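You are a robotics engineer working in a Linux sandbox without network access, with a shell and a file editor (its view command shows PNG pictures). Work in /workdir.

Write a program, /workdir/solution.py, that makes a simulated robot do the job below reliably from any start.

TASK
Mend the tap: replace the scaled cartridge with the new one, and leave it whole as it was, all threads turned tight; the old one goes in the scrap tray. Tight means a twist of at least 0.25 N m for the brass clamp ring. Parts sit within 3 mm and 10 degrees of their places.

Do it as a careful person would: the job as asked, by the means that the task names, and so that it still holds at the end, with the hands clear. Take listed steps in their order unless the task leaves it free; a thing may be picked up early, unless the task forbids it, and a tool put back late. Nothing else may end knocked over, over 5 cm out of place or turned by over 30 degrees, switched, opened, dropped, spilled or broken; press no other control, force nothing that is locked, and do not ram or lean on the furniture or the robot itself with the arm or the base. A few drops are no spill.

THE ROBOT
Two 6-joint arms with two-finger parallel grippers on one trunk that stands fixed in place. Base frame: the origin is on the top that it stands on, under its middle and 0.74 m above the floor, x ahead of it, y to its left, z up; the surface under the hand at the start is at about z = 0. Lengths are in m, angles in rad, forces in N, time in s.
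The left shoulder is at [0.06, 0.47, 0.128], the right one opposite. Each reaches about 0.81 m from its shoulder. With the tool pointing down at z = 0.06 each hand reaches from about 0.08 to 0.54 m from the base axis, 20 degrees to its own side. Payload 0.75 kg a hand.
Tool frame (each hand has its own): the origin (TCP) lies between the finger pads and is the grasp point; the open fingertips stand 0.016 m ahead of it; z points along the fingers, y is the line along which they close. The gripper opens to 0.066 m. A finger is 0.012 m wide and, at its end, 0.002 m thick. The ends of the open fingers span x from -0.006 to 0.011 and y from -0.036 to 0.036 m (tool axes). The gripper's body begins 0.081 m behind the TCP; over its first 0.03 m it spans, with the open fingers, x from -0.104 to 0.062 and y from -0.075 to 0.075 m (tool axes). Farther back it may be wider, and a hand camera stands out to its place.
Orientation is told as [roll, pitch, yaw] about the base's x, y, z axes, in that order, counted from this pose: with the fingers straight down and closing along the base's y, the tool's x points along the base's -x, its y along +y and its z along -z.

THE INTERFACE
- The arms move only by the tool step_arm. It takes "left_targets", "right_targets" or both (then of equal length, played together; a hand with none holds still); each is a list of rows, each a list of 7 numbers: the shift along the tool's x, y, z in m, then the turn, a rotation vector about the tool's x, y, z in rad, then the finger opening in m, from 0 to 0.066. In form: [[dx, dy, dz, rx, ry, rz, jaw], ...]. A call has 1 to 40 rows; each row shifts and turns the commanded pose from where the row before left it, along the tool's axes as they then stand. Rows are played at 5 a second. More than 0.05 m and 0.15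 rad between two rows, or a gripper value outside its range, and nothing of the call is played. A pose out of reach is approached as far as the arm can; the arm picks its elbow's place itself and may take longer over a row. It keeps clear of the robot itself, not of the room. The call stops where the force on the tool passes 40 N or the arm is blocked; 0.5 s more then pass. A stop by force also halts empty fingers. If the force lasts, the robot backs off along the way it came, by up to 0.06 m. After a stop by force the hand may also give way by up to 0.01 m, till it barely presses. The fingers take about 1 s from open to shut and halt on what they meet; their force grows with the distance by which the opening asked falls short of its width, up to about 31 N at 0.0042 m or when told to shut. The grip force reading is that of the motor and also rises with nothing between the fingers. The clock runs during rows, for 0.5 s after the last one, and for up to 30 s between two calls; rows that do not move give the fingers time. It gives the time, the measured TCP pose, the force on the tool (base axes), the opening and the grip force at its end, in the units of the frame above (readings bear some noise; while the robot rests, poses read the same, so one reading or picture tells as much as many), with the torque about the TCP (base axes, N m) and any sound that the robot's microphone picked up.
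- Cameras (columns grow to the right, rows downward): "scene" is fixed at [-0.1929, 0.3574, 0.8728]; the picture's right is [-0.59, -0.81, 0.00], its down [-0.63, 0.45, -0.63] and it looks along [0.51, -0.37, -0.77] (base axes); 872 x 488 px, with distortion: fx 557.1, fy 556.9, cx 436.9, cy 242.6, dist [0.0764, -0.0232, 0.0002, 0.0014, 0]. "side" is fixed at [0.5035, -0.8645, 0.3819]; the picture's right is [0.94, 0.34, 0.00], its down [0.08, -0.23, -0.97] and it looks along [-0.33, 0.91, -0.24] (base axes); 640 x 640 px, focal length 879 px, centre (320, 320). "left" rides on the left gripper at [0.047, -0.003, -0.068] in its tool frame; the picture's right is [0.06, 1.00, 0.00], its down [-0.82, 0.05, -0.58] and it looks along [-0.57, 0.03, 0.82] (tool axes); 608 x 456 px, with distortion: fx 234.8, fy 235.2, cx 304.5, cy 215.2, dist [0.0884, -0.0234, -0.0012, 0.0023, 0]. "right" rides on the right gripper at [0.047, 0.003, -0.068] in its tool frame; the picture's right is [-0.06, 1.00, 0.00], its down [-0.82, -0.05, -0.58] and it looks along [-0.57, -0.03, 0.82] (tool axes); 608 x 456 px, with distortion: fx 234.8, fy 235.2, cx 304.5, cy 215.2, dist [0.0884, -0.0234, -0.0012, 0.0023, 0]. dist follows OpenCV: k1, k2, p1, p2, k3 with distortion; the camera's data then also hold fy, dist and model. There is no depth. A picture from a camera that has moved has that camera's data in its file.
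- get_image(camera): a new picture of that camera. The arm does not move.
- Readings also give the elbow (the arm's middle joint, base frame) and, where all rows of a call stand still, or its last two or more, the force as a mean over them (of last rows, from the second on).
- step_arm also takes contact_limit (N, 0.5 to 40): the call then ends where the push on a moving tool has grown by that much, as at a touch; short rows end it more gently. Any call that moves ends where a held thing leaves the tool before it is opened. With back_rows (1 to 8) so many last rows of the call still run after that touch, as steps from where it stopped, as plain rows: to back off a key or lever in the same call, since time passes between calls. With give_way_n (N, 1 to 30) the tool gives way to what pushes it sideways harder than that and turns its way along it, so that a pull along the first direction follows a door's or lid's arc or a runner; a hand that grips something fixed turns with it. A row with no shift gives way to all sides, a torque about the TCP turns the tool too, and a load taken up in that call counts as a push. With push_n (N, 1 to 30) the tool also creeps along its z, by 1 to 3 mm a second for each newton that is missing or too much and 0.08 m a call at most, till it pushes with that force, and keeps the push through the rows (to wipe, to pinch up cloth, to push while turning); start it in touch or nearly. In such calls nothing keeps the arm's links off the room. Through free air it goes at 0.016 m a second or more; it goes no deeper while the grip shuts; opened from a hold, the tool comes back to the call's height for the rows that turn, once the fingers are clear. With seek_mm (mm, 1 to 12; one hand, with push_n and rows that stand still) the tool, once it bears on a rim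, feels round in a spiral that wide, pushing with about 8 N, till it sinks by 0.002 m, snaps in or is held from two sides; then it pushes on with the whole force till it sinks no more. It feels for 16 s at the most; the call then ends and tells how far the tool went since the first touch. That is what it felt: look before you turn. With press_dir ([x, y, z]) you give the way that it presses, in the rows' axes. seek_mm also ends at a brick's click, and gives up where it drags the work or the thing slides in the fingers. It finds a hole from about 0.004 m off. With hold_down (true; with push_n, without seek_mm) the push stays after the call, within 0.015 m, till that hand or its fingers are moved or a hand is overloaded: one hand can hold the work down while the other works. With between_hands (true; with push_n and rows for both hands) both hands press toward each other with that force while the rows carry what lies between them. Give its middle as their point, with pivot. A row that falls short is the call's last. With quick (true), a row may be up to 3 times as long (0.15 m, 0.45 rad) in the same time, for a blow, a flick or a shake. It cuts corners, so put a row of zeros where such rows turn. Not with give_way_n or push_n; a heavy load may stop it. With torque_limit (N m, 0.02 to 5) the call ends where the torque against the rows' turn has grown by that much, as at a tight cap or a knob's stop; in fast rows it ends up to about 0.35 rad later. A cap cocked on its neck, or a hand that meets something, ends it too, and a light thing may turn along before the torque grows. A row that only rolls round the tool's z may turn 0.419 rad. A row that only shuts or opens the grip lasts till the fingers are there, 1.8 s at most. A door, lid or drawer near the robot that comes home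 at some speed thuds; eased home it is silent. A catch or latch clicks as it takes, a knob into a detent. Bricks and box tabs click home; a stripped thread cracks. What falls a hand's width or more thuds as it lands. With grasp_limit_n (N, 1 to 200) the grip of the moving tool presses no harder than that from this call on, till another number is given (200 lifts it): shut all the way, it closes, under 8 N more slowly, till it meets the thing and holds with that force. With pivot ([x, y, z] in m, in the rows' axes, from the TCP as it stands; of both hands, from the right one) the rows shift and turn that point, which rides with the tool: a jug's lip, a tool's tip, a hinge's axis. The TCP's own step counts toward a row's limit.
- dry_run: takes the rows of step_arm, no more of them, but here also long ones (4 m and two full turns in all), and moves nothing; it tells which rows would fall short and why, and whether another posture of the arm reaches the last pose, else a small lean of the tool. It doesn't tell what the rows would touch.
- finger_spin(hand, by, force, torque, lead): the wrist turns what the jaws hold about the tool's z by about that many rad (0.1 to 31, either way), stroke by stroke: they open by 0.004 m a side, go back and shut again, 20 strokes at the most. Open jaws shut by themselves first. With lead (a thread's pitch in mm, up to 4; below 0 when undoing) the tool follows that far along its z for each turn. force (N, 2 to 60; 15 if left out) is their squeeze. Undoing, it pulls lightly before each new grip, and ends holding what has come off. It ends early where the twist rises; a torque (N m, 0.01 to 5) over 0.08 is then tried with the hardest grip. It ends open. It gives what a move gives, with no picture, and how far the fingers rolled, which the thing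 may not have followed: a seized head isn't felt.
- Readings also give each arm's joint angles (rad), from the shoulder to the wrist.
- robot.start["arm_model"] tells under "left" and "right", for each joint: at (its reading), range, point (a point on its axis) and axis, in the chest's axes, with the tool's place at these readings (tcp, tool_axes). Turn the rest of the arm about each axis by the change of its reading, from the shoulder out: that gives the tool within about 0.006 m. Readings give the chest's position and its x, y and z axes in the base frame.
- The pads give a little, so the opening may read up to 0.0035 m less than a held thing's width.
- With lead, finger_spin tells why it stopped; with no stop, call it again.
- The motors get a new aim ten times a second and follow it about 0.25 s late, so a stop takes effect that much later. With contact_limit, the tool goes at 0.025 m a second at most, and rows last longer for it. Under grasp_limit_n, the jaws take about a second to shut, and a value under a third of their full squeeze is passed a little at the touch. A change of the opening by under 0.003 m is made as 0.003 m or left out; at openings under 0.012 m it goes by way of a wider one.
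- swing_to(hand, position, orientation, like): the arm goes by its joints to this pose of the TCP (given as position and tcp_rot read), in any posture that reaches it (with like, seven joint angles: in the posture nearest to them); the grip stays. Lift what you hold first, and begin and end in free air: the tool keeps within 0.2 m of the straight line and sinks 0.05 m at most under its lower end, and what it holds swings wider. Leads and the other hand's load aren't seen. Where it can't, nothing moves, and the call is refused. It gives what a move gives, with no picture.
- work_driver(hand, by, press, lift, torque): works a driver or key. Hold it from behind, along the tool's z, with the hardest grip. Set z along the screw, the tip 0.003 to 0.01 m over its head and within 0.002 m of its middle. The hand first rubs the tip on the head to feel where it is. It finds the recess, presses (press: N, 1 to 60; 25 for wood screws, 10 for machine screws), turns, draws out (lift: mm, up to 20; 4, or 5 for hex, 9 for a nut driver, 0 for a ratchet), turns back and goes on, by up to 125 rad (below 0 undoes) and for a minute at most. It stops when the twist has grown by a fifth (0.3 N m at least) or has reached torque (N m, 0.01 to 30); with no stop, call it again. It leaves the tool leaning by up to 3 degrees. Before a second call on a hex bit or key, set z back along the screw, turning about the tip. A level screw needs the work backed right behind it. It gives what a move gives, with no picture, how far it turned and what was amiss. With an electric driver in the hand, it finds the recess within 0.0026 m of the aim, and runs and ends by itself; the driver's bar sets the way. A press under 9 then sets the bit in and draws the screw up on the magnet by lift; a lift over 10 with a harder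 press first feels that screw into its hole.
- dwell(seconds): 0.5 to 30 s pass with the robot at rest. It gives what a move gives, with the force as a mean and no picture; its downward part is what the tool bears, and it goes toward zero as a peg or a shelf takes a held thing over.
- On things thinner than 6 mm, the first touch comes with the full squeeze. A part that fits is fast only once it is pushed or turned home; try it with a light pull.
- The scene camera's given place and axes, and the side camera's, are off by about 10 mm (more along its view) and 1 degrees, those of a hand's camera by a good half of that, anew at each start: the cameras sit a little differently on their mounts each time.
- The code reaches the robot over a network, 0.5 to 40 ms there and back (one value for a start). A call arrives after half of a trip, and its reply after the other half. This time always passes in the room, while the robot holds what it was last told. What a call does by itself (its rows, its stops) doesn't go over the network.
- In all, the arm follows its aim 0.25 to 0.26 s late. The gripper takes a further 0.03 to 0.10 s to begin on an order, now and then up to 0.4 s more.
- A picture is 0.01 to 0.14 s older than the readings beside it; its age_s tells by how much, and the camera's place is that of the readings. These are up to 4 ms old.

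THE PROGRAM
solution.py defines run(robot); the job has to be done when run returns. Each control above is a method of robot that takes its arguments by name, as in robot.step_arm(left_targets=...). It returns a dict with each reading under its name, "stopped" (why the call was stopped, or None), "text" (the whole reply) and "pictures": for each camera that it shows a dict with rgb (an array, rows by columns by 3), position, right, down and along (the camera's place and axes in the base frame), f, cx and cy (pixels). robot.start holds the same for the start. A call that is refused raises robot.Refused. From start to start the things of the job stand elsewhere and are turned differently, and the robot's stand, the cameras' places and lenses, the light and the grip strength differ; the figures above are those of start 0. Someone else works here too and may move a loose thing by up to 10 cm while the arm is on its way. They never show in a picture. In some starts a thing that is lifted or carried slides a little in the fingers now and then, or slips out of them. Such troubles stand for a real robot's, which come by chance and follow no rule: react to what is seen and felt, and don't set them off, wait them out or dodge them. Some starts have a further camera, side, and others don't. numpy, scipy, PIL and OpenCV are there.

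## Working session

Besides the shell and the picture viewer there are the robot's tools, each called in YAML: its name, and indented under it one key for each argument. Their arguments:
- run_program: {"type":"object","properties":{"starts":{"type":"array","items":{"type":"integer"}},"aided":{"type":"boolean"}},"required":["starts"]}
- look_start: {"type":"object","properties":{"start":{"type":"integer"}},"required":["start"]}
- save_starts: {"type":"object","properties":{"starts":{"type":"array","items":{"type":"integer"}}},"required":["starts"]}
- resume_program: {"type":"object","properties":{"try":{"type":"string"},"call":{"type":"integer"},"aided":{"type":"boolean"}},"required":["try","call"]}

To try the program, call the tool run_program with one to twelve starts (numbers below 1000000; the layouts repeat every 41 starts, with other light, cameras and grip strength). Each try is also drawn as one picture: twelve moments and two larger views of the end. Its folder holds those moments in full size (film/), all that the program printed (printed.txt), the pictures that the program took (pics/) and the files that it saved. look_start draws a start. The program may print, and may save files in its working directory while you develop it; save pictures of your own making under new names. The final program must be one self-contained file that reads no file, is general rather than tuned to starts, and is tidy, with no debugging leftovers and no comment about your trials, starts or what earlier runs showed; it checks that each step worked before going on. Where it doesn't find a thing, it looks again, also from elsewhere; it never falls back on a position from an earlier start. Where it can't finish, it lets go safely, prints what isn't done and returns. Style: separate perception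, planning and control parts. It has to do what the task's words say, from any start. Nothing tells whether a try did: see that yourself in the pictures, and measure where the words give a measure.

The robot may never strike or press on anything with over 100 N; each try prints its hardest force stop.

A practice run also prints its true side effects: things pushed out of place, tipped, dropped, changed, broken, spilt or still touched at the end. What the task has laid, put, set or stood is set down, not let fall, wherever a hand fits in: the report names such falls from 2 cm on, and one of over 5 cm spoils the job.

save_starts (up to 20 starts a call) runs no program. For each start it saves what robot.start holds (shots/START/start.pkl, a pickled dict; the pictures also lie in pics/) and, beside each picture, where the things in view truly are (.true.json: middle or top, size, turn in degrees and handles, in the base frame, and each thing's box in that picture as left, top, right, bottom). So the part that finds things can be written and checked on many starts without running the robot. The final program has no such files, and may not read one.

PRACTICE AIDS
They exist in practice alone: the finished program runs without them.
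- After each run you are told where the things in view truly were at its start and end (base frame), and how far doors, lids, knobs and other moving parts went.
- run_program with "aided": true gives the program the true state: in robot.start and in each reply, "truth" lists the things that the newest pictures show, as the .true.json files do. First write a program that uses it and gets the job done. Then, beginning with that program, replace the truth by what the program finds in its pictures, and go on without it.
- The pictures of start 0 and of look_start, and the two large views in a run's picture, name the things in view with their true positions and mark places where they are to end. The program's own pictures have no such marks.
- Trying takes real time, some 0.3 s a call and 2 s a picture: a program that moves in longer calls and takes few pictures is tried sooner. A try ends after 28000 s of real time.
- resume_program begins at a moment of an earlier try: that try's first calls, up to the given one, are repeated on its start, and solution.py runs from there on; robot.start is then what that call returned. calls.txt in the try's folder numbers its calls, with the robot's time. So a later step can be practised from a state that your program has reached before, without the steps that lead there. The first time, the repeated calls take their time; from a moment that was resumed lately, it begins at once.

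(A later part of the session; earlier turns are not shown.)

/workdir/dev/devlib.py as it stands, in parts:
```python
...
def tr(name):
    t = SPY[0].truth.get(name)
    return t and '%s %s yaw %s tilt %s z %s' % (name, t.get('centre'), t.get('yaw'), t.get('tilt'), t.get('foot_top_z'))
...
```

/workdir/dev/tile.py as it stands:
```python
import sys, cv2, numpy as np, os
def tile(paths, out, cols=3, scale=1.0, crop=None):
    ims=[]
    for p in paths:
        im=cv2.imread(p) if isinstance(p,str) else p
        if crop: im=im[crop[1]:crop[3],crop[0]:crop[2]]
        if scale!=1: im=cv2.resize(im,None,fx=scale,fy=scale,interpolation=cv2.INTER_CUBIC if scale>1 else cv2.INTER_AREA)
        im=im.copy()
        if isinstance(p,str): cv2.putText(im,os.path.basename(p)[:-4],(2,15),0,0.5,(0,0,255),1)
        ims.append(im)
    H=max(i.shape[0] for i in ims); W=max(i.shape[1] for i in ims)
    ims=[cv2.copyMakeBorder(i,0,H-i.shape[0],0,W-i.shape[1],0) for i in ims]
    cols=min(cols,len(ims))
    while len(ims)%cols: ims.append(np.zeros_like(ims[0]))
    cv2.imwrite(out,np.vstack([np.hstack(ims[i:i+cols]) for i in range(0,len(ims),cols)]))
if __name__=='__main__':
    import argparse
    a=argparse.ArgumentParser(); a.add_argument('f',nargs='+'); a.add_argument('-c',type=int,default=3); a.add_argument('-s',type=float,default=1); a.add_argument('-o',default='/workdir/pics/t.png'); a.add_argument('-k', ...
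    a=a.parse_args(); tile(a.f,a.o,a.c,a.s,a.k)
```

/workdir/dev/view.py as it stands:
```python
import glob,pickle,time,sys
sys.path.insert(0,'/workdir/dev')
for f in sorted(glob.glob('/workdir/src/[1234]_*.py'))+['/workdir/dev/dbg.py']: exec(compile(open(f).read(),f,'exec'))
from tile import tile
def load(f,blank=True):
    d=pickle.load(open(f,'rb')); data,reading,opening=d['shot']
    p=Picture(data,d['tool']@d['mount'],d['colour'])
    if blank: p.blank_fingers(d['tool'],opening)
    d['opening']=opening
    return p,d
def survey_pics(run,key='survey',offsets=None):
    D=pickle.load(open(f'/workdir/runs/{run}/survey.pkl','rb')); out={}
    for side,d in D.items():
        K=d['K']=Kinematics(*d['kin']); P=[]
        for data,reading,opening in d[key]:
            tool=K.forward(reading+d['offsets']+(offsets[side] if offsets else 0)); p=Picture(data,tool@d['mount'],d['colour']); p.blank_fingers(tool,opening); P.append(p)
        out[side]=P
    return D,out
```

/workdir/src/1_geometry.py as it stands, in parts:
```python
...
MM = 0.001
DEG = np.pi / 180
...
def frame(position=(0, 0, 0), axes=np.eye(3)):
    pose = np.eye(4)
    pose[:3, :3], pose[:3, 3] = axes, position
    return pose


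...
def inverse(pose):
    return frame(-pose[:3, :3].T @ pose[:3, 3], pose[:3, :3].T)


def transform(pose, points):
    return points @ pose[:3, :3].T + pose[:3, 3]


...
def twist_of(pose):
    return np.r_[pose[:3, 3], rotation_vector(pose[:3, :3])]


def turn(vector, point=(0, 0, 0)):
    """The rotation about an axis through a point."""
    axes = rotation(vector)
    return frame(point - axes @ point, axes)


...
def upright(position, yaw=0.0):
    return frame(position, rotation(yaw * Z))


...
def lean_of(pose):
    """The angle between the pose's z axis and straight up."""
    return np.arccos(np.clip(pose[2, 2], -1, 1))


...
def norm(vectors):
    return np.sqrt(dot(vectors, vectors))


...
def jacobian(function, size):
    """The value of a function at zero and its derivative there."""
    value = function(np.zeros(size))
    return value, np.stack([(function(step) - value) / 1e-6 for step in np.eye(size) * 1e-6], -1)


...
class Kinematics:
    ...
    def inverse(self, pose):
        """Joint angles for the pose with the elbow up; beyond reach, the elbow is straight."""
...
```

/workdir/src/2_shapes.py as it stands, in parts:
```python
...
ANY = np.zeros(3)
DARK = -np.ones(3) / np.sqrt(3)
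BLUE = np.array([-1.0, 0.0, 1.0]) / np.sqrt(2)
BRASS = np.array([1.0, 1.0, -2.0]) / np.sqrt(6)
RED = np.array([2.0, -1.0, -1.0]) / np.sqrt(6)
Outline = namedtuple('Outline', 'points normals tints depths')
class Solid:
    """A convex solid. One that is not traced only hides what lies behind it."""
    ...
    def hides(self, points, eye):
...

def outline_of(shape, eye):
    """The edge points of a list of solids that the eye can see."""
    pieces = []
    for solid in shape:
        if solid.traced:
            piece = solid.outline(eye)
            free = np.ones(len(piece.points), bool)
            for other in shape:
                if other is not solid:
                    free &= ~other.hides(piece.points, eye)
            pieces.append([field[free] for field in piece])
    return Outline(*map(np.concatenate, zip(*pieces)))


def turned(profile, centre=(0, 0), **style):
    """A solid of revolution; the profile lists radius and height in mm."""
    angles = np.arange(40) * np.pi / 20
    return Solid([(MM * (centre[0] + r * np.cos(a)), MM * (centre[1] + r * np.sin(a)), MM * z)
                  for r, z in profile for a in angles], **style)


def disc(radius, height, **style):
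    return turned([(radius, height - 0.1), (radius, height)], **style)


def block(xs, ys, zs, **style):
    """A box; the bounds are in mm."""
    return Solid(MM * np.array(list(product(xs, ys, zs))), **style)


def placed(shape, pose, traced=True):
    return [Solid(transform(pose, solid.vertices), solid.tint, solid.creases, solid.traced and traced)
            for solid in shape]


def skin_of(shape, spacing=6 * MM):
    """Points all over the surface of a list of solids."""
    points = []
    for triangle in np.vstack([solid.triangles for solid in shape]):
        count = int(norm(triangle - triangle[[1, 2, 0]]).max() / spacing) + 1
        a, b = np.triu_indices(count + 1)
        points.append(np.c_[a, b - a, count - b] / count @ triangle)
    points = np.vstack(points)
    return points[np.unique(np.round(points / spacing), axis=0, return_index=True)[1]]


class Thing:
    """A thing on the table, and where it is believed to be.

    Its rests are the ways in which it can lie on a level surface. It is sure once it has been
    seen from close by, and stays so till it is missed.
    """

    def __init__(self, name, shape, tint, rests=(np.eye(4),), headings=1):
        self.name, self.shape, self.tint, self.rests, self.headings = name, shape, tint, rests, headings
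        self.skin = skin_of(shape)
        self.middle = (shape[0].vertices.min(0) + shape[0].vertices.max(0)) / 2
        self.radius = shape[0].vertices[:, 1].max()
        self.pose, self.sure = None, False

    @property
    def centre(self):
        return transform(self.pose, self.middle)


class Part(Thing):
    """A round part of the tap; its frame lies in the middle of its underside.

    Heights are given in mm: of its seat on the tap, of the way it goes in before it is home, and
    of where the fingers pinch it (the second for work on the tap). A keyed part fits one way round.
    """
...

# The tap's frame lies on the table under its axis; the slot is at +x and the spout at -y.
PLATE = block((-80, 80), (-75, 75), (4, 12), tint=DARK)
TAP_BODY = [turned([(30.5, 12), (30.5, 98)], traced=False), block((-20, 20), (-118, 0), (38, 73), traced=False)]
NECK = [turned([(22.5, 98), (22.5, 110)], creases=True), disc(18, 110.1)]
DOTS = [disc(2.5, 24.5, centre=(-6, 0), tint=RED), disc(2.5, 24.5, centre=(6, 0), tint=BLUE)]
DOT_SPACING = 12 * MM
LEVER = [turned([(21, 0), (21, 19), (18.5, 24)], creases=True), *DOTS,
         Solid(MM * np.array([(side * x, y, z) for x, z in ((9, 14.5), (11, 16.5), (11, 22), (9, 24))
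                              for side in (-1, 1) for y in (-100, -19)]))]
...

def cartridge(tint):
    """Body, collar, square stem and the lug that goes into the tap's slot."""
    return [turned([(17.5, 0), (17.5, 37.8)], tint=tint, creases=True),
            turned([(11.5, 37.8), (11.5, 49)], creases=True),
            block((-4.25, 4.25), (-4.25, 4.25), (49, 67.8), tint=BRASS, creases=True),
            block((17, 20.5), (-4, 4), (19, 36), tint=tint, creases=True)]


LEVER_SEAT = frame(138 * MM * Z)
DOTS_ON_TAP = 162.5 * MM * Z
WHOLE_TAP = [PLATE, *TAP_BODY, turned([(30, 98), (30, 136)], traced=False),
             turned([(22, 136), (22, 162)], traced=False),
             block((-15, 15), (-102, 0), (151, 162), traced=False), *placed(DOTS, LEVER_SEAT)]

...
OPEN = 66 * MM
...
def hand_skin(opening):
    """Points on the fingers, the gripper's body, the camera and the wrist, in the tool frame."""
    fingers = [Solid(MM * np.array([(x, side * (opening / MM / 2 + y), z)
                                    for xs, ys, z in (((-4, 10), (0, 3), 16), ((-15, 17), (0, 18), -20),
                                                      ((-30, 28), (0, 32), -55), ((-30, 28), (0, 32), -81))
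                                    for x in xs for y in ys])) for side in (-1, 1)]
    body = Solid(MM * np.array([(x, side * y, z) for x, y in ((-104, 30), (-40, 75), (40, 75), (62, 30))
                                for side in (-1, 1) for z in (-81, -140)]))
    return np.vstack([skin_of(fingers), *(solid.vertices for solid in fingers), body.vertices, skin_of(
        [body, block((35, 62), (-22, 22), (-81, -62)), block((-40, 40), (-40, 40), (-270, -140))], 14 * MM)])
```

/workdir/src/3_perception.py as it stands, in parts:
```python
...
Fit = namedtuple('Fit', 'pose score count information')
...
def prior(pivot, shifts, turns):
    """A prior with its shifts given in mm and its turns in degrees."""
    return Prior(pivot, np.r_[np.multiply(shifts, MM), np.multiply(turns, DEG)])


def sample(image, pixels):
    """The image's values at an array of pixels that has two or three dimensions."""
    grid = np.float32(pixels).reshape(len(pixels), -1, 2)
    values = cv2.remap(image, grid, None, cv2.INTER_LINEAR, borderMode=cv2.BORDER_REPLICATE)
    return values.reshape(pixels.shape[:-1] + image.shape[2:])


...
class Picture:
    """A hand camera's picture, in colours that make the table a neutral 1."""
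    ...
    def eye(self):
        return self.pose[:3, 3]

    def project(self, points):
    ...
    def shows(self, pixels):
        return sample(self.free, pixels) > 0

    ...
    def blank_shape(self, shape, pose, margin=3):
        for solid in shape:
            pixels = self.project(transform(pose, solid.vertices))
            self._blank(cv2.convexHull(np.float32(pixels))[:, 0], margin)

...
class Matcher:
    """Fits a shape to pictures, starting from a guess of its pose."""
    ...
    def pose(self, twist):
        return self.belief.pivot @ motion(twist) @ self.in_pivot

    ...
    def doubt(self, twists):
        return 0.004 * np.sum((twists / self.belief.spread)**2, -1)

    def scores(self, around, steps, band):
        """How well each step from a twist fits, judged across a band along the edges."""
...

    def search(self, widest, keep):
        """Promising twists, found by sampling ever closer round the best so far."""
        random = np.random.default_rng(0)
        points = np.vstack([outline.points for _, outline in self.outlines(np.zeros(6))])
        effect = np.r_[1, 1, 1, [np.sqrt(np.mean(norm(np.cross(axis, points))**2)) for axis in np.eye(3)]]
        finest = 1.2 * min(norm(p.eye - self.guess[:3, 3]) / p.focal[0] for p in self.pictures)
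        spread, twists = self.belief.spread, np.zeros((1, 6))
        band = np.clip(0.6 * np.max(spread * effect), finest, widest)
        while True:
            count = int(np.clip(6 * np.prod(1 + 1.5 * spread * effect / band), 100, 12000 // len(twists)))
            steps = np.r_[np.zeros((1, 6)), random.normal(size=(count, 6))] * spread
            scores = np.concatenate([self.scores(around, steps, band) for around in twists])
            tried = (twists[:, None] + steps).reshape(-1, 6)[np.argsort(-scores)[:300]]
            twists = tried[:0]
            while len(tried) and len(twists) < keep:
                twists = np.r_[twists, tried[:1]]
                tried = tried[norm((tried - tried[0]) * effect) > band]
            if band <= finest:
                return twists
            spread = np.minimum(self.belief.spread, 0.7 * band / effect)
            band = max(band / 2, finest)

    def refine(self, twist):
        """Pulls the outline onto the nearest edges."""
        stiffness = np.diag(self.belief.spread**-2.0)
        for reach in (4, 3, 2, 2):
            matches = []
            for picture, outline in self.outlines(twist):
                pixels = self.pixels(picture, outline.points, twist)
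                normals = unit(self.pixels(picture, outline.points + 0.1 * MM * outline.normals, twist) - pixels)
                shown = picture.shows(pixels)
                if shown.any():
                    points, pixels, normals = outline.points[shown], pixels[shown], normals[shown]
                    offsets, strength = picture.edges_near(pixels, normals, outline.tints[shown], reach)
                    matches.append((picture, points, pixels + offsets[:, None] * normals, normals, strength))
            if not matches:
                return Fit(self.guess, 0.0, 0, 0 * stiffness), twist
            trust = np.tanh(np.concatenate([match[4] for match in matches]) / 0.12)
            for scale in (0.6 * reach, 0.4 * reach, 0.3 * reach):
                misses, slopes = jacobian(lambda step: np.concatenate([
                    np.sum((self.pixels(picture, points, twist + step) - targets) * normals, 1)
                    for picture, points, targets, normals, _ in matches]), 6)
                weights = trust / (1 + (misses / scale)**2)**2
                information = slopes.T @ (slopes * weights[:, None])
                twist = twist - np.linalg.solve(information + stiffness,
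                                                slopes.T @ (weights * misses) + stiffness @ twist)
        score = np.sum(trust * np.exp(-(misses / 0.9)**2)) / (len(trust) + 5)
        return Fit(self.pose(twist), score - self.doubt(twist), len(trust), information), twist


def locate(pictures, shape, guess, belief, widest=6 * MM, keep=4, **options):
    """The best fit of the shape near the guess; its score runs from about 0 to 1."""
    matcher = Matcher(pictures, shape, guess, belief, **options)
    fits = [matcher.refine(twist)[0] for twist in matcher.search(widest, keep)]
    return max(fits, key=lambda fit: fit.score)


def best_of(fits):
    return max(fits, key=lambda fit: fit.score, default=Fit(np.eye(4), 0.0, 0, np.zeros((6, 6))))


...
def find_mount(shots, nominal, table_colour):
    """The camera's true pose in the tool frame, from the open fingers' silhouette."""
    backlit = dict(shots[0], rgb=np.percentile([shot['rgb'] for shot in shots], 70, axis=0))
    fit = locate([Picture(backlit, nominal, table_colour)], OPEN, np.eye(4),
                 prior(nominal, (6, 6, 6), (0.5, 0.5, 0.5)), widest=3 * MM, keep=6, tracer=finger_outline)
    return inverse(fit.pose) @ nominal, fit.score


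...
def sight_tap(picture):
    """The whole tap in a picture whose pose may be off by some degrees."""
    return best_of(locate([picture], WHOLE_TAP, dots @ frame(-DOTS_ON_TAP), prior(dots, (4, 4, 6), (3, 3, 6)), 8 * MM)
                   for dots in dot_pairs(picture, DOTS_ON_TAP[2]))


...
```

```bash
cd /workdir; python - <<'E'
s=open('src/2_shapes.py').read()
a=s.index("def outline_of(shape"); b=s.index("def turned(")
s=s[:a]+'''def outline_of(shape, eye):
    """The edge points of a list of solids that the eye can see."""
    pieces = {index: solid.outline(eye) for index, solid in enumerate(shape) if solid.traced}
    owners = np.repeat(list(pieces), [len(piece.points) for piece in pieces.values()])
    outline = Outline(*map(np.concatenate, zip(*pieces.values())))
    hidden = np.any([solid.hides(outline.points, eye) & (owners != index) for index, solid in enumerate(shape)], 0)
    return Outline(*(field[~hidden] for field in outline))


'''+s[b:]
a=s.index("def placed(shape"); b=s.index("# The tap's frame lies")
s=s[:a]+'''def placed(shape, pose, traced=True):
    return [Solid(transform(pose, solid.vertices), solid.tint, solid.creases, solid.traced and traced)
            for solid in shape]


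def skin_of(shape, spacing=6 * MM):
    """Points all over the surface of a list of solids."""
    points = []
    for triangle in np.vstack([solid.triangles for solid in shape]):
        count = int(norm(triangle - triangle[[1, 2, 0]]).max() / spacing) + 1
        a, b = np.triu_indices(count + 1)
        points.append(np.c_[a, b - a, count - b] / count @ triangle)
    points = np.vstack(points)
    spread = np.unique(np.round(points / spacing), axis=0, return_index=True)[1]
    return np.vstack([points[spread], *(solid.vertices for solid in shape)])


class Thing:
    """A thing that lies flat on the table, and where it is believed to be.

    Its first solid is its main body. It is sure from being seen close by till it is missed.
    """
    rests = [np.eye(4)]                           # the ways in which it can lie on the table
    leeway = (10, 10, 1), (0.3, 0.3, 15)          # how far it may be from one of them, in mm and degrees

    def __init__(self, name, shape, tint, bulk=None):
        self.name, self.shape, self.tint, self.skin = name, shape, tint, skin_of(bulk or shape)
        self.middle = (shape[0].vertices.min(0) + shape[0].vertices.max(0)) / 2
        self.radius = shape[0].vertices[:, 1].max()
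        self.pose, self.sure = None, False

    @property
    def centre(self):
        return transform(self.pose, self.middle)


class Part(Thing):
    """A part of the tap, with a round body; its frame lies in the middle of its underside.

    Given in mm are its seat's height, how far it slides on before it is home, and the heights at
    which the fingers pinch it, on the table and on the tap. A keyed part fits one way round only.
    """
    leeway = (8, 8, 5), (7, 7, 15)

    def __init__(self, name, shape, tint, seat, entry, holds, keyed, tilts):
        super().__init__(name, shape, tint)
        self.seat, self.entry, self.holds, self.keyed = frame(seat * MM * Z), entry * MM, np.multiply(holds, MM), keyed
        self.rests = [self.resting(turn(np.multiply(tilt, DEG))) for tilt in tilts]

    def resting(self, attitude):
        """The pose in this attitude on the table, with its middle over the origin."""
        return frame(-np.r_[transform(attitude, self.middle)[:2], transform(attitude, self.skin)[:, 2].min()]) @ attitude


'''+s[b:]
a=s.index("LEVER = [turned"); b=s.index("def cartridge(")
s=s[:a]+'''LEVER = [turned([(21, 0), (21, 20), (18.3, 23.1)], creases=True), *DOTS,
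         Solid(MM * np.array([(side * x, y, z) for x, z in ((8.5, 15), (10.5, 17), (10.5, 22.5), (8.5, 24.5))
                              for side in (-1, 1) for y in (-100, -19)]))]
DOME = [turned([(28.8, 0)] + [(16.8 + 12 * np.cos(a), 28 + 10 * np.sin(a)) for a in np.arange(0, 91, 15) * DEG]),
        disc(28.8, 29), disc(14.4, 38.1), disc(26, 0)]
RING = [turned([(25, 0), (25, 24)], creases=True), disc(11.7, 24.1), disc(21, 0)]
BOARD = [block((-60, 60), (-60, 60), (0, 8), tint=BRASS)]
TRAY = [block((-75, 75), (-60, 60), (0, 35), tint=RED)]
TRAY_FLOOR = 4 * MM
TRAY_WALLS = [*(block((side * 71, side * 75), (-60, 60), (0, 35)) for side in (-1, 1)),
              *(block((-75, 75), (side * 56, side * 60), (0, 35)) for side in (-1, 1))]


'''+s[b:]
s=s.replace("""LEVER_SEAT = frame(138 * MM * Z)
DOTS_ON_TAP = 162.5 * MM * Z""","DOTS_ON_TAP = 162.5 * MM * Z").replace("*placed(DOTS, LEVER_SEAT)]","*placed(DOTS, frame(138 * MM * Z))]")
s=s.replace("""    return np.vstack([skin_of(fingers), *(solid.vertices for solid in fingers), body.vertices, skin_of(
        [body, block((35, 62), (-22, 22), (-81, -62)), block((-40, 40), (-40, 40), (-270, -140))], 14 * MM)])
""","""    camera, wrist = block((35, 62), (-22, 22), (-81, -62)), block((-40, 40), (-40, 40), (-240, -140))
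    return np.vstack([skin_of(fingers, 7 * MM), skin_of([body, camera, wrist], 14 * MM)])


class Bench:
    \"\"\"The things of the job and what is known of them.\"\"\"

    def __init__(self):
        self.tap = Thing('tap', [PLATE, *TAP_BODY, *NECK], DARK)
        self.tray = Thing('scrap tray', TRAY, RED, bulk=TRAY_WALLS)
        self.board = Thing('board', BOARD, BRASS)
        standing, lying, inverted = (0, 0, 0), (90, 0, 0), (180, 0, 0)
        self.lever = Part('lever', LEVER, ANY, 138, 12, (12, 12), True, [(10.5, 0, 0), (0, 90, 0), (0, -90, 0), inverted])
        self.dome = Part('dome', DOME, ANY, 98, 26, (16, 16), False, [standing, lying, inverted])
        self.ring = Part('clamp ring', RING, BRASS, 101, 12, (13, 13), False, [standing, lying, inverted])
        self.old = Part('scaled cartridge', cartridge(ANY), ANY, 84, 26, (22, 37), True, [standing, lying])
        self.new = Part('new cartridge', cartridge(BLUE), BLUE, 84, 26, (22, 37), True, [standing, lying])
        self.parts = [self.new, self.old, self.ring, self.dome, self.lever]
        self.things = [self.tap, self.tray, self.board, *self.parts]
        self.clear = None                         # the cells of the table that hold nothing unknown

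    def on_tap(self, part):
        \"\"\"Whether the part sits on the tap's axis, home or not.\"\"\"
        return part.pose is not None and part.centre[2] > 0.09 and norm((part.centre - self.tap.centre)[:2]) < 0.015

    def place_tap(self, pose, riders):
        for part in riders:
            part.pose = pose @ inverse(self.tap.pose) @ part.pose
        self.tap.pose, self.tap.sure = pose, True
""")
open('src/2_shapes.py','w').write(s)

s=open('src/3_perception.py').read()
s+='''

def align(kinematics, taps):
    """The waists' offsets at which both arms see the tap in one place, and how far it stays apart."""
    def turned_taps(angles):
        return [turn(arm.axes[0] * angle, arm.points[0]) @ tap for arm, angle, tap in zip(kinematics, angles, taps)]

    def misses(angles):
        first, second = turned_taps(angles)
        return np.r_[twist_of(inverse(first) @ second)[[0, 1, 5]] / (MM, MM, 0.4 * DEG), angles / (1.5 * DEG)]

    miss, slopes = jacobian(misses, 2)
    angles = -np.linalg.lstsq(slopes, miss, rcond=None)[0]
    return angles, turned_taps(angles), norm(misses(angles))


# The table as a grid of cells.
CELL = 4 * MM
CORNER = np.array([-0.2, -0.8])
GRID = np.dstack(np.meshgrid(CORNER[0] + CELL * np.arange(250), CORNER[1] + CELL * np.arange(400), 0, indexing='ij')).squeeze()


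def cells_of(points):
    return tuple(np.clip(np.int32((points[..., axis] - CORNER[axis]) / CELL + 0.5), 0, GRID.shape[axis] - 1)
                 for axis in (0, 1))


def widened(grid, distance):
    size = 2 * round(distance / CELL) + 1
    return cv2.dilate(np.float32(grid), cv2.getStructuringElement(cv2.MORPH_ELLIPSE, (size, size)))


def depth_in(region):
    """For each cell, how far it lies inside the region."""
    return CELL * cv2.distanceTransform(np.uint8(region), cv2.DIST_L2, 5)


def mosaic(pictures, measure, height=0.0):
    """For each cell at this height, the sum of a measure over the pictures that show it, and their count."""
    total, count, points = 0, 0, GRID + height * Z
    for picture in pictures:
        pixels = picture.project(points)
        shown = picture.shows(pixels) & (norm((points - picture.eye)[..., :2]) < 1.3 * picture.eye[2])
        total, count = total + shown * sample(np.float32(measure(picture)), pixels), count + shown
    return total, count


def smooth(picture):
    grey = cv2.GaussianBlur(np.log(picture.colours.mean(-1) + 0.1), (0, 0), 0.8)
    return cv2.erode(np.uint8(np.hypot(cv2.Sobel(grey, -1, 1, 0), cv2.Sobel(grey, -1, 0, 1)) < 0.28), None) > 0


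def like_table(picture):
    grey = np.maximum(picture.colours.mean(-1), 0.05)
    return smooth(picture) & (grey > 0.45) & (cv2.blur(norm(picture.colours / grey[..., None] - 1), (5, 5)) < 0.11)


def clear_table(pictures, things):
    """The cells that are bare table or are taken up by one of these things."""
    votes, count = mosaic(pictures, like_table)
    clear = (votes >= 1.5) & (votes >= 0.6 * count)
    for thing in things:
        footprint, points = np.zeros(clear.shape, np.uint8), transform(thing.pose, thing.skin)
        cv2.fillConvexPoly(footprint, cv2.convexHull(np.column_stack(cells_of(points)[::-1])), 1)
        clear |= widened(footprint, 0.012 + 0.25 * points[:, 2].max()) > 0
    _, labels, stats, _ = cv2.connectedComponentsWithStats(np.uint8(depth_in(clear) > 0.015))
    return widened(labels == 1 + np.argmax(stats[1:, cv2.CC_STAT_AREA]), 0.016) > 0


def likely_places(pictures, thing, region, count):
    """Places in the region where the pictures show a patch of the thing's size and colour."""
    def likeness(picture):
        return (picture.colours - 1) @ np.float32(thing.tint) if thing.tint.any() else ~smooth(picture)

    total, views = map(np.float32, mosaic(pictures, likeness, thing.middle[2]))
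    inner, outer = (cv2.GaussianBlur(total, (0, 0), size) / (cv2.GaussianBlur(views, (0, 0), size) + 0.2)
                    for size in np.multiply((0.6, 1.5), thing.radius / CELL))
    patch = inner - outer
    peaks = region & (patch == widened(patch, 0.7 * thing.radius))
    return GRID[peaks][np.argsort(-patch[peaks])[:count]]


def nearest_showing(pictures, point, count=4):
    showing = [picture for picture in pictures if picture.shows(picture.project(point[None]))[0]]
    return sorted(showing, key=lambda picture: norm(picture.eye - point))[:count]


def rummage(pictures, thing, region, places=4):
    """The best fit of a thing that may lie in any way anywhere in the region."""
    matchers = []
    for place in likely_places(pictures, thing, region, places):
        centre = place + thing.middle[2] * Z
        showing = nearest_showing(pictures, centre)
        matchers += [Matcher(showing, thing.shape, upright(place, heading) @ rest, prior(frame(centre), *thing.leeway))
                     for rest in thing.rests for heading in np.arange(0, 360, 30) * DEG if len(showing) > 1]
    return best_of(matcher.fit(keep=2) for matcher in sorted(matchers, key=Matcher.promise)[-10:])
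'''
s=s.replace('''    def search(self, widest, keep):''','''    def promise(self):
        """A quick, rough score."""
        steps = np.random.default_rng(0).normal(size=(200, 6)) * self.belief.spread
        return self.scores(np.zeros(6), steps, 5 * MM).max()

    def search(self, widest, keep):''')
a=s.index("        return Fit(self.pose(twist), score - self.doubt"); b=s.index("def best_of")
s=s[:a]+'''        return Fit(self.pose(twist), score - self.doubt(twist), len(trust), information)

    def fit(self, widest=6 * MM, keep=4):
        """The best fit; its score runs from about 0 to 1."""
        return best_of(map(self.refine, self.search(widest, keep)))


'''+s[b:]
s=s.replace("return Fit(self.guess, 0.0, 0, 0 * stiffness), twist","return Fit(self.guess, 0.0, 0, 0 * stiffness)")
s=s.replace('''    fit = locate([Picture(backlit, nominal, table_colour)], OPEN, np.eye(4),
                 prior(nominal, (6, 6, 6), (0.5, 0.5, 0.5)), widest=3 * MM, keep=6, tracer=finger_outline)''','''    fit = Matcher([Picture(backlit, nominal, table_colour)], OPEN, np.eye(4),
                  prior(nominal, (6, 6, 6), (0.5, 0.5, 0.5)), finger_outline).fit(3 * MM, keep=6)''')
s=s.replace('''    return best_of(locate([picture], WHOLE_TAP, dots @ frame(-DOTS_ON_TAP), prior(dots, (4, 4, 6), (3, 3, 6)), 8 * MM)''','''    return best_of(Matcher([picture], WHOLE_TAP, dots @ frame(-DOTS_ON_TAP), prior(dots, (4, 4, 6), (3, 3, 6))).fit(8 * MM)''')
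open('src/3_perception.py','w').write(s)
E
cat >> dev/dbg.py <<'E'
def locate(pictures, shape, guess, belief, widest=6 * MM, keep=4): return Matcher(pictures, shape, guess, belief).fit(widest, keep)
E
cat > dev/c11.py <<'E'
exec(open('/workdir/dev/view.py').read())
ims=[]
for s in sys.argv[1:]:
    run=f'018_start{s}'; D,P=survey_pics(run); sides=['left','right']; B=Bench()
    a,T,m=align([D[k]['K'] for k in sides],[D[k]['tap'] for k in sides])
    off={k:np.r_[x,0,0,0,0,0] for k,x in zip(sides,a)}; pics=[]
    for key in('survey','cal'):
        D,P=survey_pics(run,key,off); pics+=P['left']+P['right']
    B.tap.pose=T[0]; tr=D['left']['truth']; out='%s align %.1f'%(s,m)
    for p in pics: p.blank_shape(WHOLE_TAP[1:],T[0])
    region=(GRID[...,0]>.03)&(GRID[...,0]<.52)&(abs(GRID[...,1])<.58)
    for th,name in((B.tray,'scrap tray'),(B.board,'cartridge board'),(B.new,'new cartridge')):
        t0=time.time(); f=rummage(pics,th,region); th.pose=f.pose; t=tr[name]; pl=likely_places(pics,th,region,4)
        out+=' | %s %.2f err %s lean %d/%s rank %d %.1fs'%(name[-5:],f.score,((transform(f.pose,(th.skin.min(0)+th.skin.max(0))/2)-t['centre'])*1000).round(),np.degrees(lean_of(f.pose)),t['tilt'],np.argmin(norm((pl-t['centre'])[:,:2])),time.time()-t0)
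    print(out,flush=True); c=clear_table(pics,[B.tap,B.tray,B.board,B.new]); ims.append(cv2.cvtColor(np.uint8(255-np.clip(1.7*depth_in(~c)/.27,0,1)*200-50*~c)[::-1,::-1],cv2.COLOR_GRAY2BGR))
tile(ims,'/workdir/pics/t%s.png'%sys.argv[1],3)
E
export OMP_NUM_THREADS=1; python dev/c11.py 3 5 6 8 11 12 > pics/a.txt 2>&1 & python dev/c11.py 15 20 26 32 33 37; wait; cat pics/a.txt; python dev/tile.py pics/t3.png pics/t15.png -c 1
```

```text
15 align 3.7 |  tray 0.35 err [-3. -0. -2.] lean 0/0 rank 0 1.3s | board 0.40 err [ 0. -5.  1.] lean 0/0 rank 0 1.2s | ridge 0.45 err [-1. -4.  0.] lean 16/14 rank 0 2.5s
20 align 0.4 |  tray 0.43 err [ 0. -2. -0.] lean 0/0 rank 0 1.3s | board 0.44 err [ 4. -3. -1.] lean 0/0 rank 0 1.2s | ridge 0.46 err [4. 0. 2.] lean 1/0 rank 0 2.4s
26 align 3.7 |  tray 0.63 err [-8.  1. -1.] lean 0/0 rank 0 1.4s | board 0.49 err [-1. -3.  0.] lean 0/0 rank 1 1.3s | ridge 0.30 err [-3. -2.  0.] lean 14/15 rank 0 2.6s
32 align 2.7 |  tray 0.36 err [ 3.  4. -0.] lean 0/0 rank 0 1.4s | board 0.42 err [-3.  0. -1.] lean 0/0 rank 1 1.3s | ridge 0.40 err [-4.  3. -0.] lean 2/0 rank 0 2.9s
33 align 3.2 |  tray 0.56 err [ 7.  2. -2.] lean 0/0 rank 0 1.4s | board 0.67 err [ 1.  4. -1.] lean 0/0 rank 0 1.3s | ridge 0.45 err [ 4.  6. -1.] lean 1/0 rank 0 2.9s
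37 align 1.9 |  tray 0.63 err [-5.  4. -1.] lean 0/0 rank 0 1.4s | board 0.52 err [-8.  3. -0.] lean 0/0 rank 0 1.3s | ridge 0.58 err [-8.  3.  0.] lean 0/0 rank 0 2.6s
3 align 3.2 |  tray 0.55 err [-0. -1. -1.] lean 0/0 rank 0 1.3s | board 0.63 err [ 6. -2. -1.] lean 0/0 rank 0 1.2s | ridge 0.48 err [ 7. -5. -0.] lean 90/90 rank 0 2.2s
5 align 1.2 |  tray 0.41 err [ 9. -1. -3.] lean 0/0 rank 0 1.3s | board 0.40 err [5. 5. 1.] lean 0/0 rank 1 1.2s | ridge 0.43 err [ 5.  5. -3.] lean 92/90 rank 0 2.3s
6 align 2.3 |  tray 0.68 err [-2.  3. -1.] lean 0/0 rank 0 1.4s | board 0.43 err [-7.  2. -0.] lean 0/0 rank 0 1.2s | ridge 0.48 err [-7.  3.  4.] lean 0/0 rank 0 2.5s
8 align 2.9 |  tray 0.48 err [-4.  2.  0.] lean 0/0 rank 0 1.4s | board 0.31 err [ 2. -2.  0.] lean 0/0 rank 1 1.3s | ridge 0.38 err [ 3.  5. -4.] lean 2/0 rank 0 2.7s
11 align 0.3 |  tray 0.40 err [ 2.  1. -1.] lean 0/0 rank 0 1.4s | board 0.46 err [ 1.  2. -1.] lean 0/0 rank 0 1.3s | ridge 0.54 err [-0.  5. -1.] lean 2/0 rank 0 2.7s
12 align 1.5 |  tray 0.66 err [ 2.  5. -0.] lean 0/0 rank 0 1.4s | board 0.47 err [ 1.  1. -0.] lean 0/0 rank 0 1.3s | ridge 0.47 err [ 1. -3. -0.] lean 88/90 rank 0 2.5s
```

View /workdir/pics/t.png

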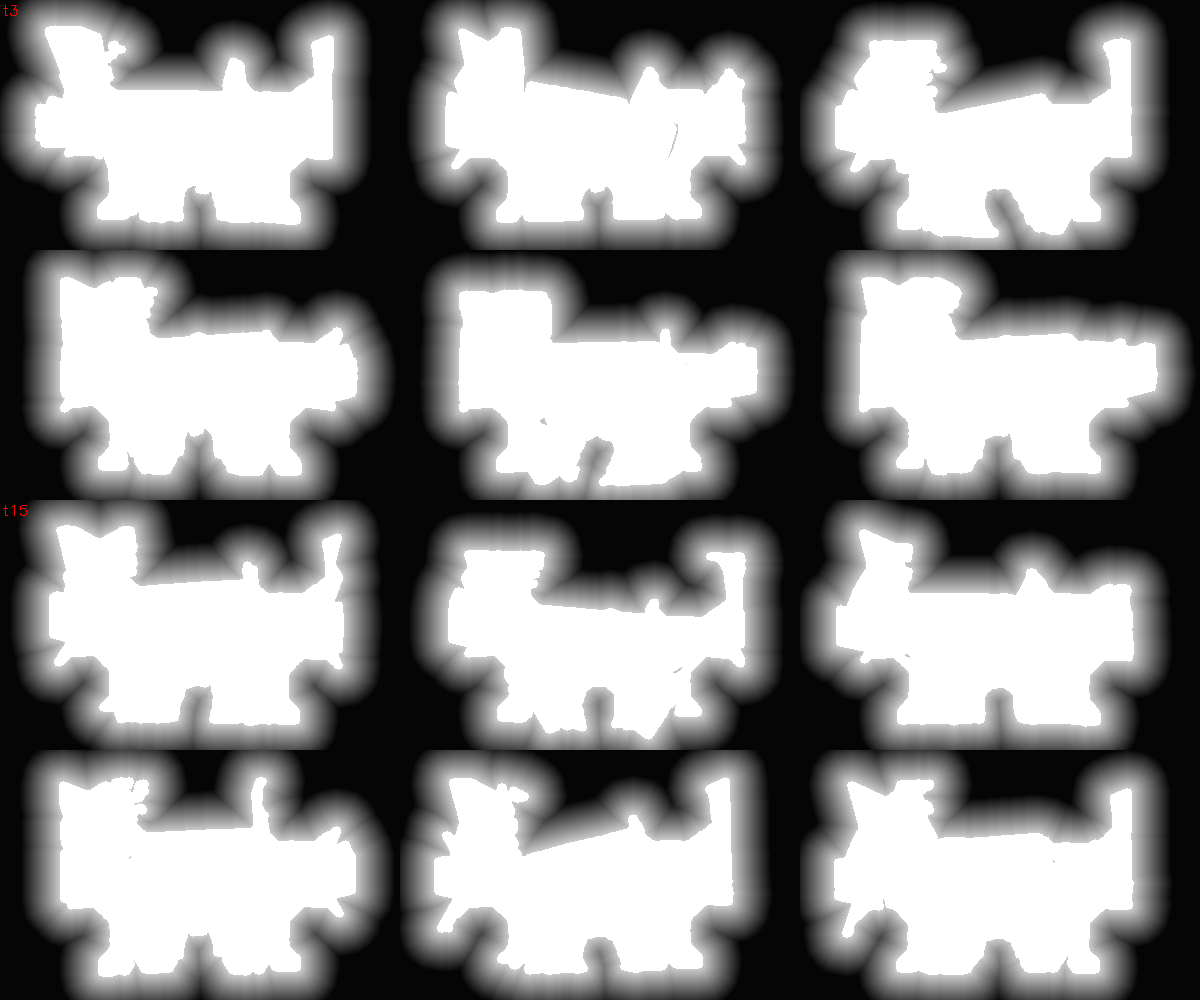

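```bash
cd /workdir && ls -la . src dev runs | head -120 && wc -l src/*.py
```

```text
.:
total 100
drwxr-xr-x  9 agent agent  4096 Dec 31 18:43 .
drwxr-xr-x 22 root  root   4096 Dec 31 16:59 ..
drwxr-xr-x  2 agent agent 12288 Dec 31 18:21 cal
drwxr-xr-x  2 agent agent  4096 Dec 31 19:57 dev
drwxr-xr-x  2 agent agent  4096 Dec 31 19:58 pics
drwxr-xr-x 49 agent agent  4096 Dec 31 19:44 runs
drwxr-xr-x 62 agent agent  4096 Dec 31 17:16 shots
-rw-r--r--  1 agent agent 44635 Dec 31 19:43 solution.py
drwxr-xr-x  2 agent agent  4096 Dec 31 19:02 src
drwxr-xr-x  3 agent agent  4096 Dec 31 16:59 start0
-rw-r--r--  1 agent agent   938 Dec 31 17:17 t_leaf.py
-rw-r--r--  1 agent agent   730 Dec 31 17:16 t_list.py
-rw-r--r--  1 agent agent  1019 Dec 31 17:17 t_list2.py

dev:
total 1980
drwxr-xr-x 2 agent agent    4096 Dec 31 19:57 .
drwxr-xr-x 9 agent agent    4096 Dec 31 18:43 ..
-rw-r--r-- 1 agent agent    1464 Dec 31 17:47 a1.py
-rw-r--r-- 1 agent agent    1299 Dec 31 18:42 a10.py
-rw-r--r-- 1 agent agent     564 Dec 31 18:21 a2.py
-rw-r--r-- 1 agent agent    4448 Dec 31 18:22 a3.py
-rw-r--r-- 1 agent agent    2989 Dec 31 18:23 a4.py
-rw-r--r-- 1 agent agent    1542 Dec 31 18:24 a5.py
-rw-r--r-- 1 agent agent    2559 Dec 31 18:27 a6.py
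-rw-r--r-- 1 agent agent    1216 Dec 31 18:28 a7.py
-rw-r--r-- 1 agent agent     364 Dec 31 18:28 a8.py
-rw-r--r-- 1 agent agent     990 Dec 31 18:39 a9.py
-rw-r--r-- 1 agent agent    1362 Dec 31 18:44 b1.py
-rw-r--r-- 1 agent agent     768 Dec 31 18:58 b2.py
-rw-r--r-- 1 agent agent     940 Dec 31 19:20 brief.py
-rw-r--r-- 1 agent agent    1636 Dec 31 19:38 c1.py
-rw-r--r-- 1 agent agent    2052 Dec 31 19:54 c10.py
-rw-r--r-- 1 agent agent    1280 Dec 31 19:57 c11.py
-rw-r--r-- 1 agent agent     294 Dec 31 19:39 c2.py
-rw-r--r-- 1 agent agent     392 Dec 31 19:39 c3.py
-rw-r--r-- 1 agent agent    2932 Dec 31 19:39 c4.py
-rw-r--r-- 1 agent agent     463 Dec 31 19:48 c5.py
-rw-r--r-- 1 agent agent    2405 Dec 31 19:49 c6.py
-rw-r--r-- 1 agent agent    1687 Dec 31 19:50 c7.py
-rw-r--r-- 1 agent agent     973 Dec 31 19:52 c8.py
-rw-r--r-- 1 agent agent    2128 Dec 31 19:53 c9.py
-rw-r--r-- 1 agent agent 1795110 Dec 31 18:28 calib.pkl
-rw-r--r-- 1 agent agent     761 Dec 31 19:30 calls.py
-rw-r--r-- 1 agent agent     863 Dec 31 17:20 cam.py
-rw-r--r-- 1 agent agent    1639 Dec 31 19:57 dbg.py
-rw-r--r-- 1 agent agent    3258 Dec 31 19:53 devlib.py
-rw-r--r-- 1 agent agent    1437 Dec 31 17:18 e1.py
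-rw-r--r-- 1 agent agent    1185 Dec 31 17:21 e2.py
-rw-r--r-- 1 agent agent     810 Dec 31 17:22 e3.py
-rw-r--r-- 1 agent agent    1183 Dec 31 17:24 e4.py
-rw-r--r-- 1 agent agent     772 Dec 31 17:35 e5.py
-rw-r--r-- 1 agent agent    1085 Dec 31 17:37 e6.py
-rw-r--r-- 1 agent agent    2377 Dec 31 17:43 e7.py
-rw-r--r-- 1 agent agent    1435 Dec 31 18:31 e8.py
-rw-r--r-- 1 agent agent    1377 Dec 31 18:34 e9.py
-rw-r--r-- 1 agent agent    2534 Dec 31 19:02 f1.py
-rw-r--r-- 1 agent agent    5203 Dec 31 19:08 f2.py
-rw-r--r-- 1 agent agent    5039 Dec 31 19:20 f3.py
-rw-r--r-- 1 agent agent    2622 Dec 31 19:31 f4.py
-rw-r--r-- 1 agent agent    2872 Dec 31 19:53 f5.py
-rw-r--r-- 1 agent agent     906 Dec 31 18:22 finger.pkl
-rw-r--r-- 1 agent agent    1185 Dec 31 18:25 kin.py
-rw-r--r-- 1 agent agent    1589 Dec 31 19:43 lay.py
-rw-r--r-- 1 agent agent     371 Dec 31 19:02 mk.py
-rw-r--r-- 1 agent agent    5260 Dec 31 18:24 p0.py
-rw-r--r-- 1 agent agent    1141 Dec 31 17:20 tile.py
-rw-r--r-- 1 agent agent     880 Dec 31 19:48 view.py
-rw-r--r-- 1 agent agent    3790 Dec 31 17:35 xlib.py

runs:
total 196
drwxr-xr-x 49 agent agent 4096 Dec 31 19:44 .
drwxr-xr-x  9 agent agent 4096 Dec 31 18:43 ..
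drwxr-xr-x  4 agent agent 4096 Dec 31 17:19 004_start0
drwxr-xr-x  4 agent agent 4096 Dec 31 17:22 005_start0
drwxr-xr-x  4 agent agent 4096 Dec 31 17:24 006_start0
drwxr-xr-x  4 agent agent 4096 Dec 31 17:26 007_start0
drwxr-xr-x  4 agent agent 4096 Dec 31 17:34 008_start0
drwxr-xr-x  4 agent agent 4096 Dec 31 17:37 009_start0
drwxr-xr-x  4 agent agent 4096 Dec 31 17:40 010_start0
drwxr-xr-x  4 agent agent 4096 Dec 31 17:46 011_start1
drwxr-xr-x  4 agent agent 4096 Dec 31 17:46 011_start14
drwxr-xr-x  4 agent agent 4096 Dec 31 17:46 011_start37
drwxr-xr-x  4 agent agent 4096 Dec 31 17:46 011_start8
drwxr-xr-x  4 agent agent 4096 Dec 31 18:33 012_start1
drwxr-xr-x  4 agent agent 4096 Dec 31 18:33 012_start8
drwxr-xr-x  4 agent agent 4096 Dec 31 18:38 013_start0
drwxr-xr-x  4 agent agent 4096 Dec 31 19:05 014_start0
drwxr-xr-x  4 agent agent 4096 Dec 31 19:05 014_start1
drwxr-xr-x  4 agent agent 4096 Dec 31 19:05 014_start37
drwxr-xr-x  4 agent agent 4096 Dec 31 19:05 014_start5
drwxr-xr-x  4 agent agent 4096 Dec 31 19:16 015_start0
drwxr-xr-x  4 agent agent 4096 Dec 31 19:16 015_start14
drwxr-xr-x  4 agent agent 4096 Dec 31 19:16 015_start36
drwxr-xr-x  4 agent agent 4096 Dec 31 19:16 015_start9
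drwxr-xr-x  4 agent agent 4096 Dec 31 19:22 016_start16
drwxr-xr-x  4 agent agent 4096 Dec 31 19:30 016_start25
drwxr-xr-x  4 agent agent 4096 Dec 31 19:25 016_start40
drwxr-xr-x  4 agent agent 4096 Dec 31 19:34 017_start16
drwxr-xr-x  4 agent agent 4096 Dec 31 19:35 017_start41
drwxr-xr-x  4 agent agent 4096 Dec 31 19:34 017_start43
drwxr-xr-x  4 agent agent 4096 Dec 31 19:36 017_start45
drwxr-xr-x  4 agent agent 4096 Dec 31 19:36 017_start51
drwxr-xr-x  4 agent agent 4096 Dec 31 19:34 017_start60
drwxr-xr-x  4 agent agent 4096 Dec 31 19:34 017_start68
drwxr-xr-x  4 agent agent 4096 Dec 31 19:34 017_start69
drwxr-xr-x  4 agent agent 4096 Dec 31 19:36 017_start74
drwxr-xr-x  4 agent agent 4096 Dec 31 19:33 017_start80
drwxr-xr-x  4 agent agent 4096 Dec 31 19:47 018_start11
drwxr-xr-x  4 agent agent 4096 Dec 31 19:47 018_start12
drwxr-xr-x  4 agent agent 4096 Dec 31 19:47 018_start15
drwxr-xr-x  4 agent agent 4096 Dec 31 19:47 018_start20
drwxr-xr-x  4 agent agent 4096 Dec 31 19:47 018_start26
drwxr-xr-x  4 agent agent 4096 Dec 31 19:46 018_start3
drwxr-xr-x  4 agent agent 4096 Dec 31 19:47 018_start32
drwxr-xr-x  4 agent agent 4096 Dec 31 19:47 018_start33
drwxr-xr-x  4 agent agent 4096 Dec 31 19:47 018_start37
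  178 src/1_geometry.py
  215 src/2_shapes.py
  394 src/3_perception.py
   62 src/4_planning.py
  139 src/5_control.py
  988 total
```

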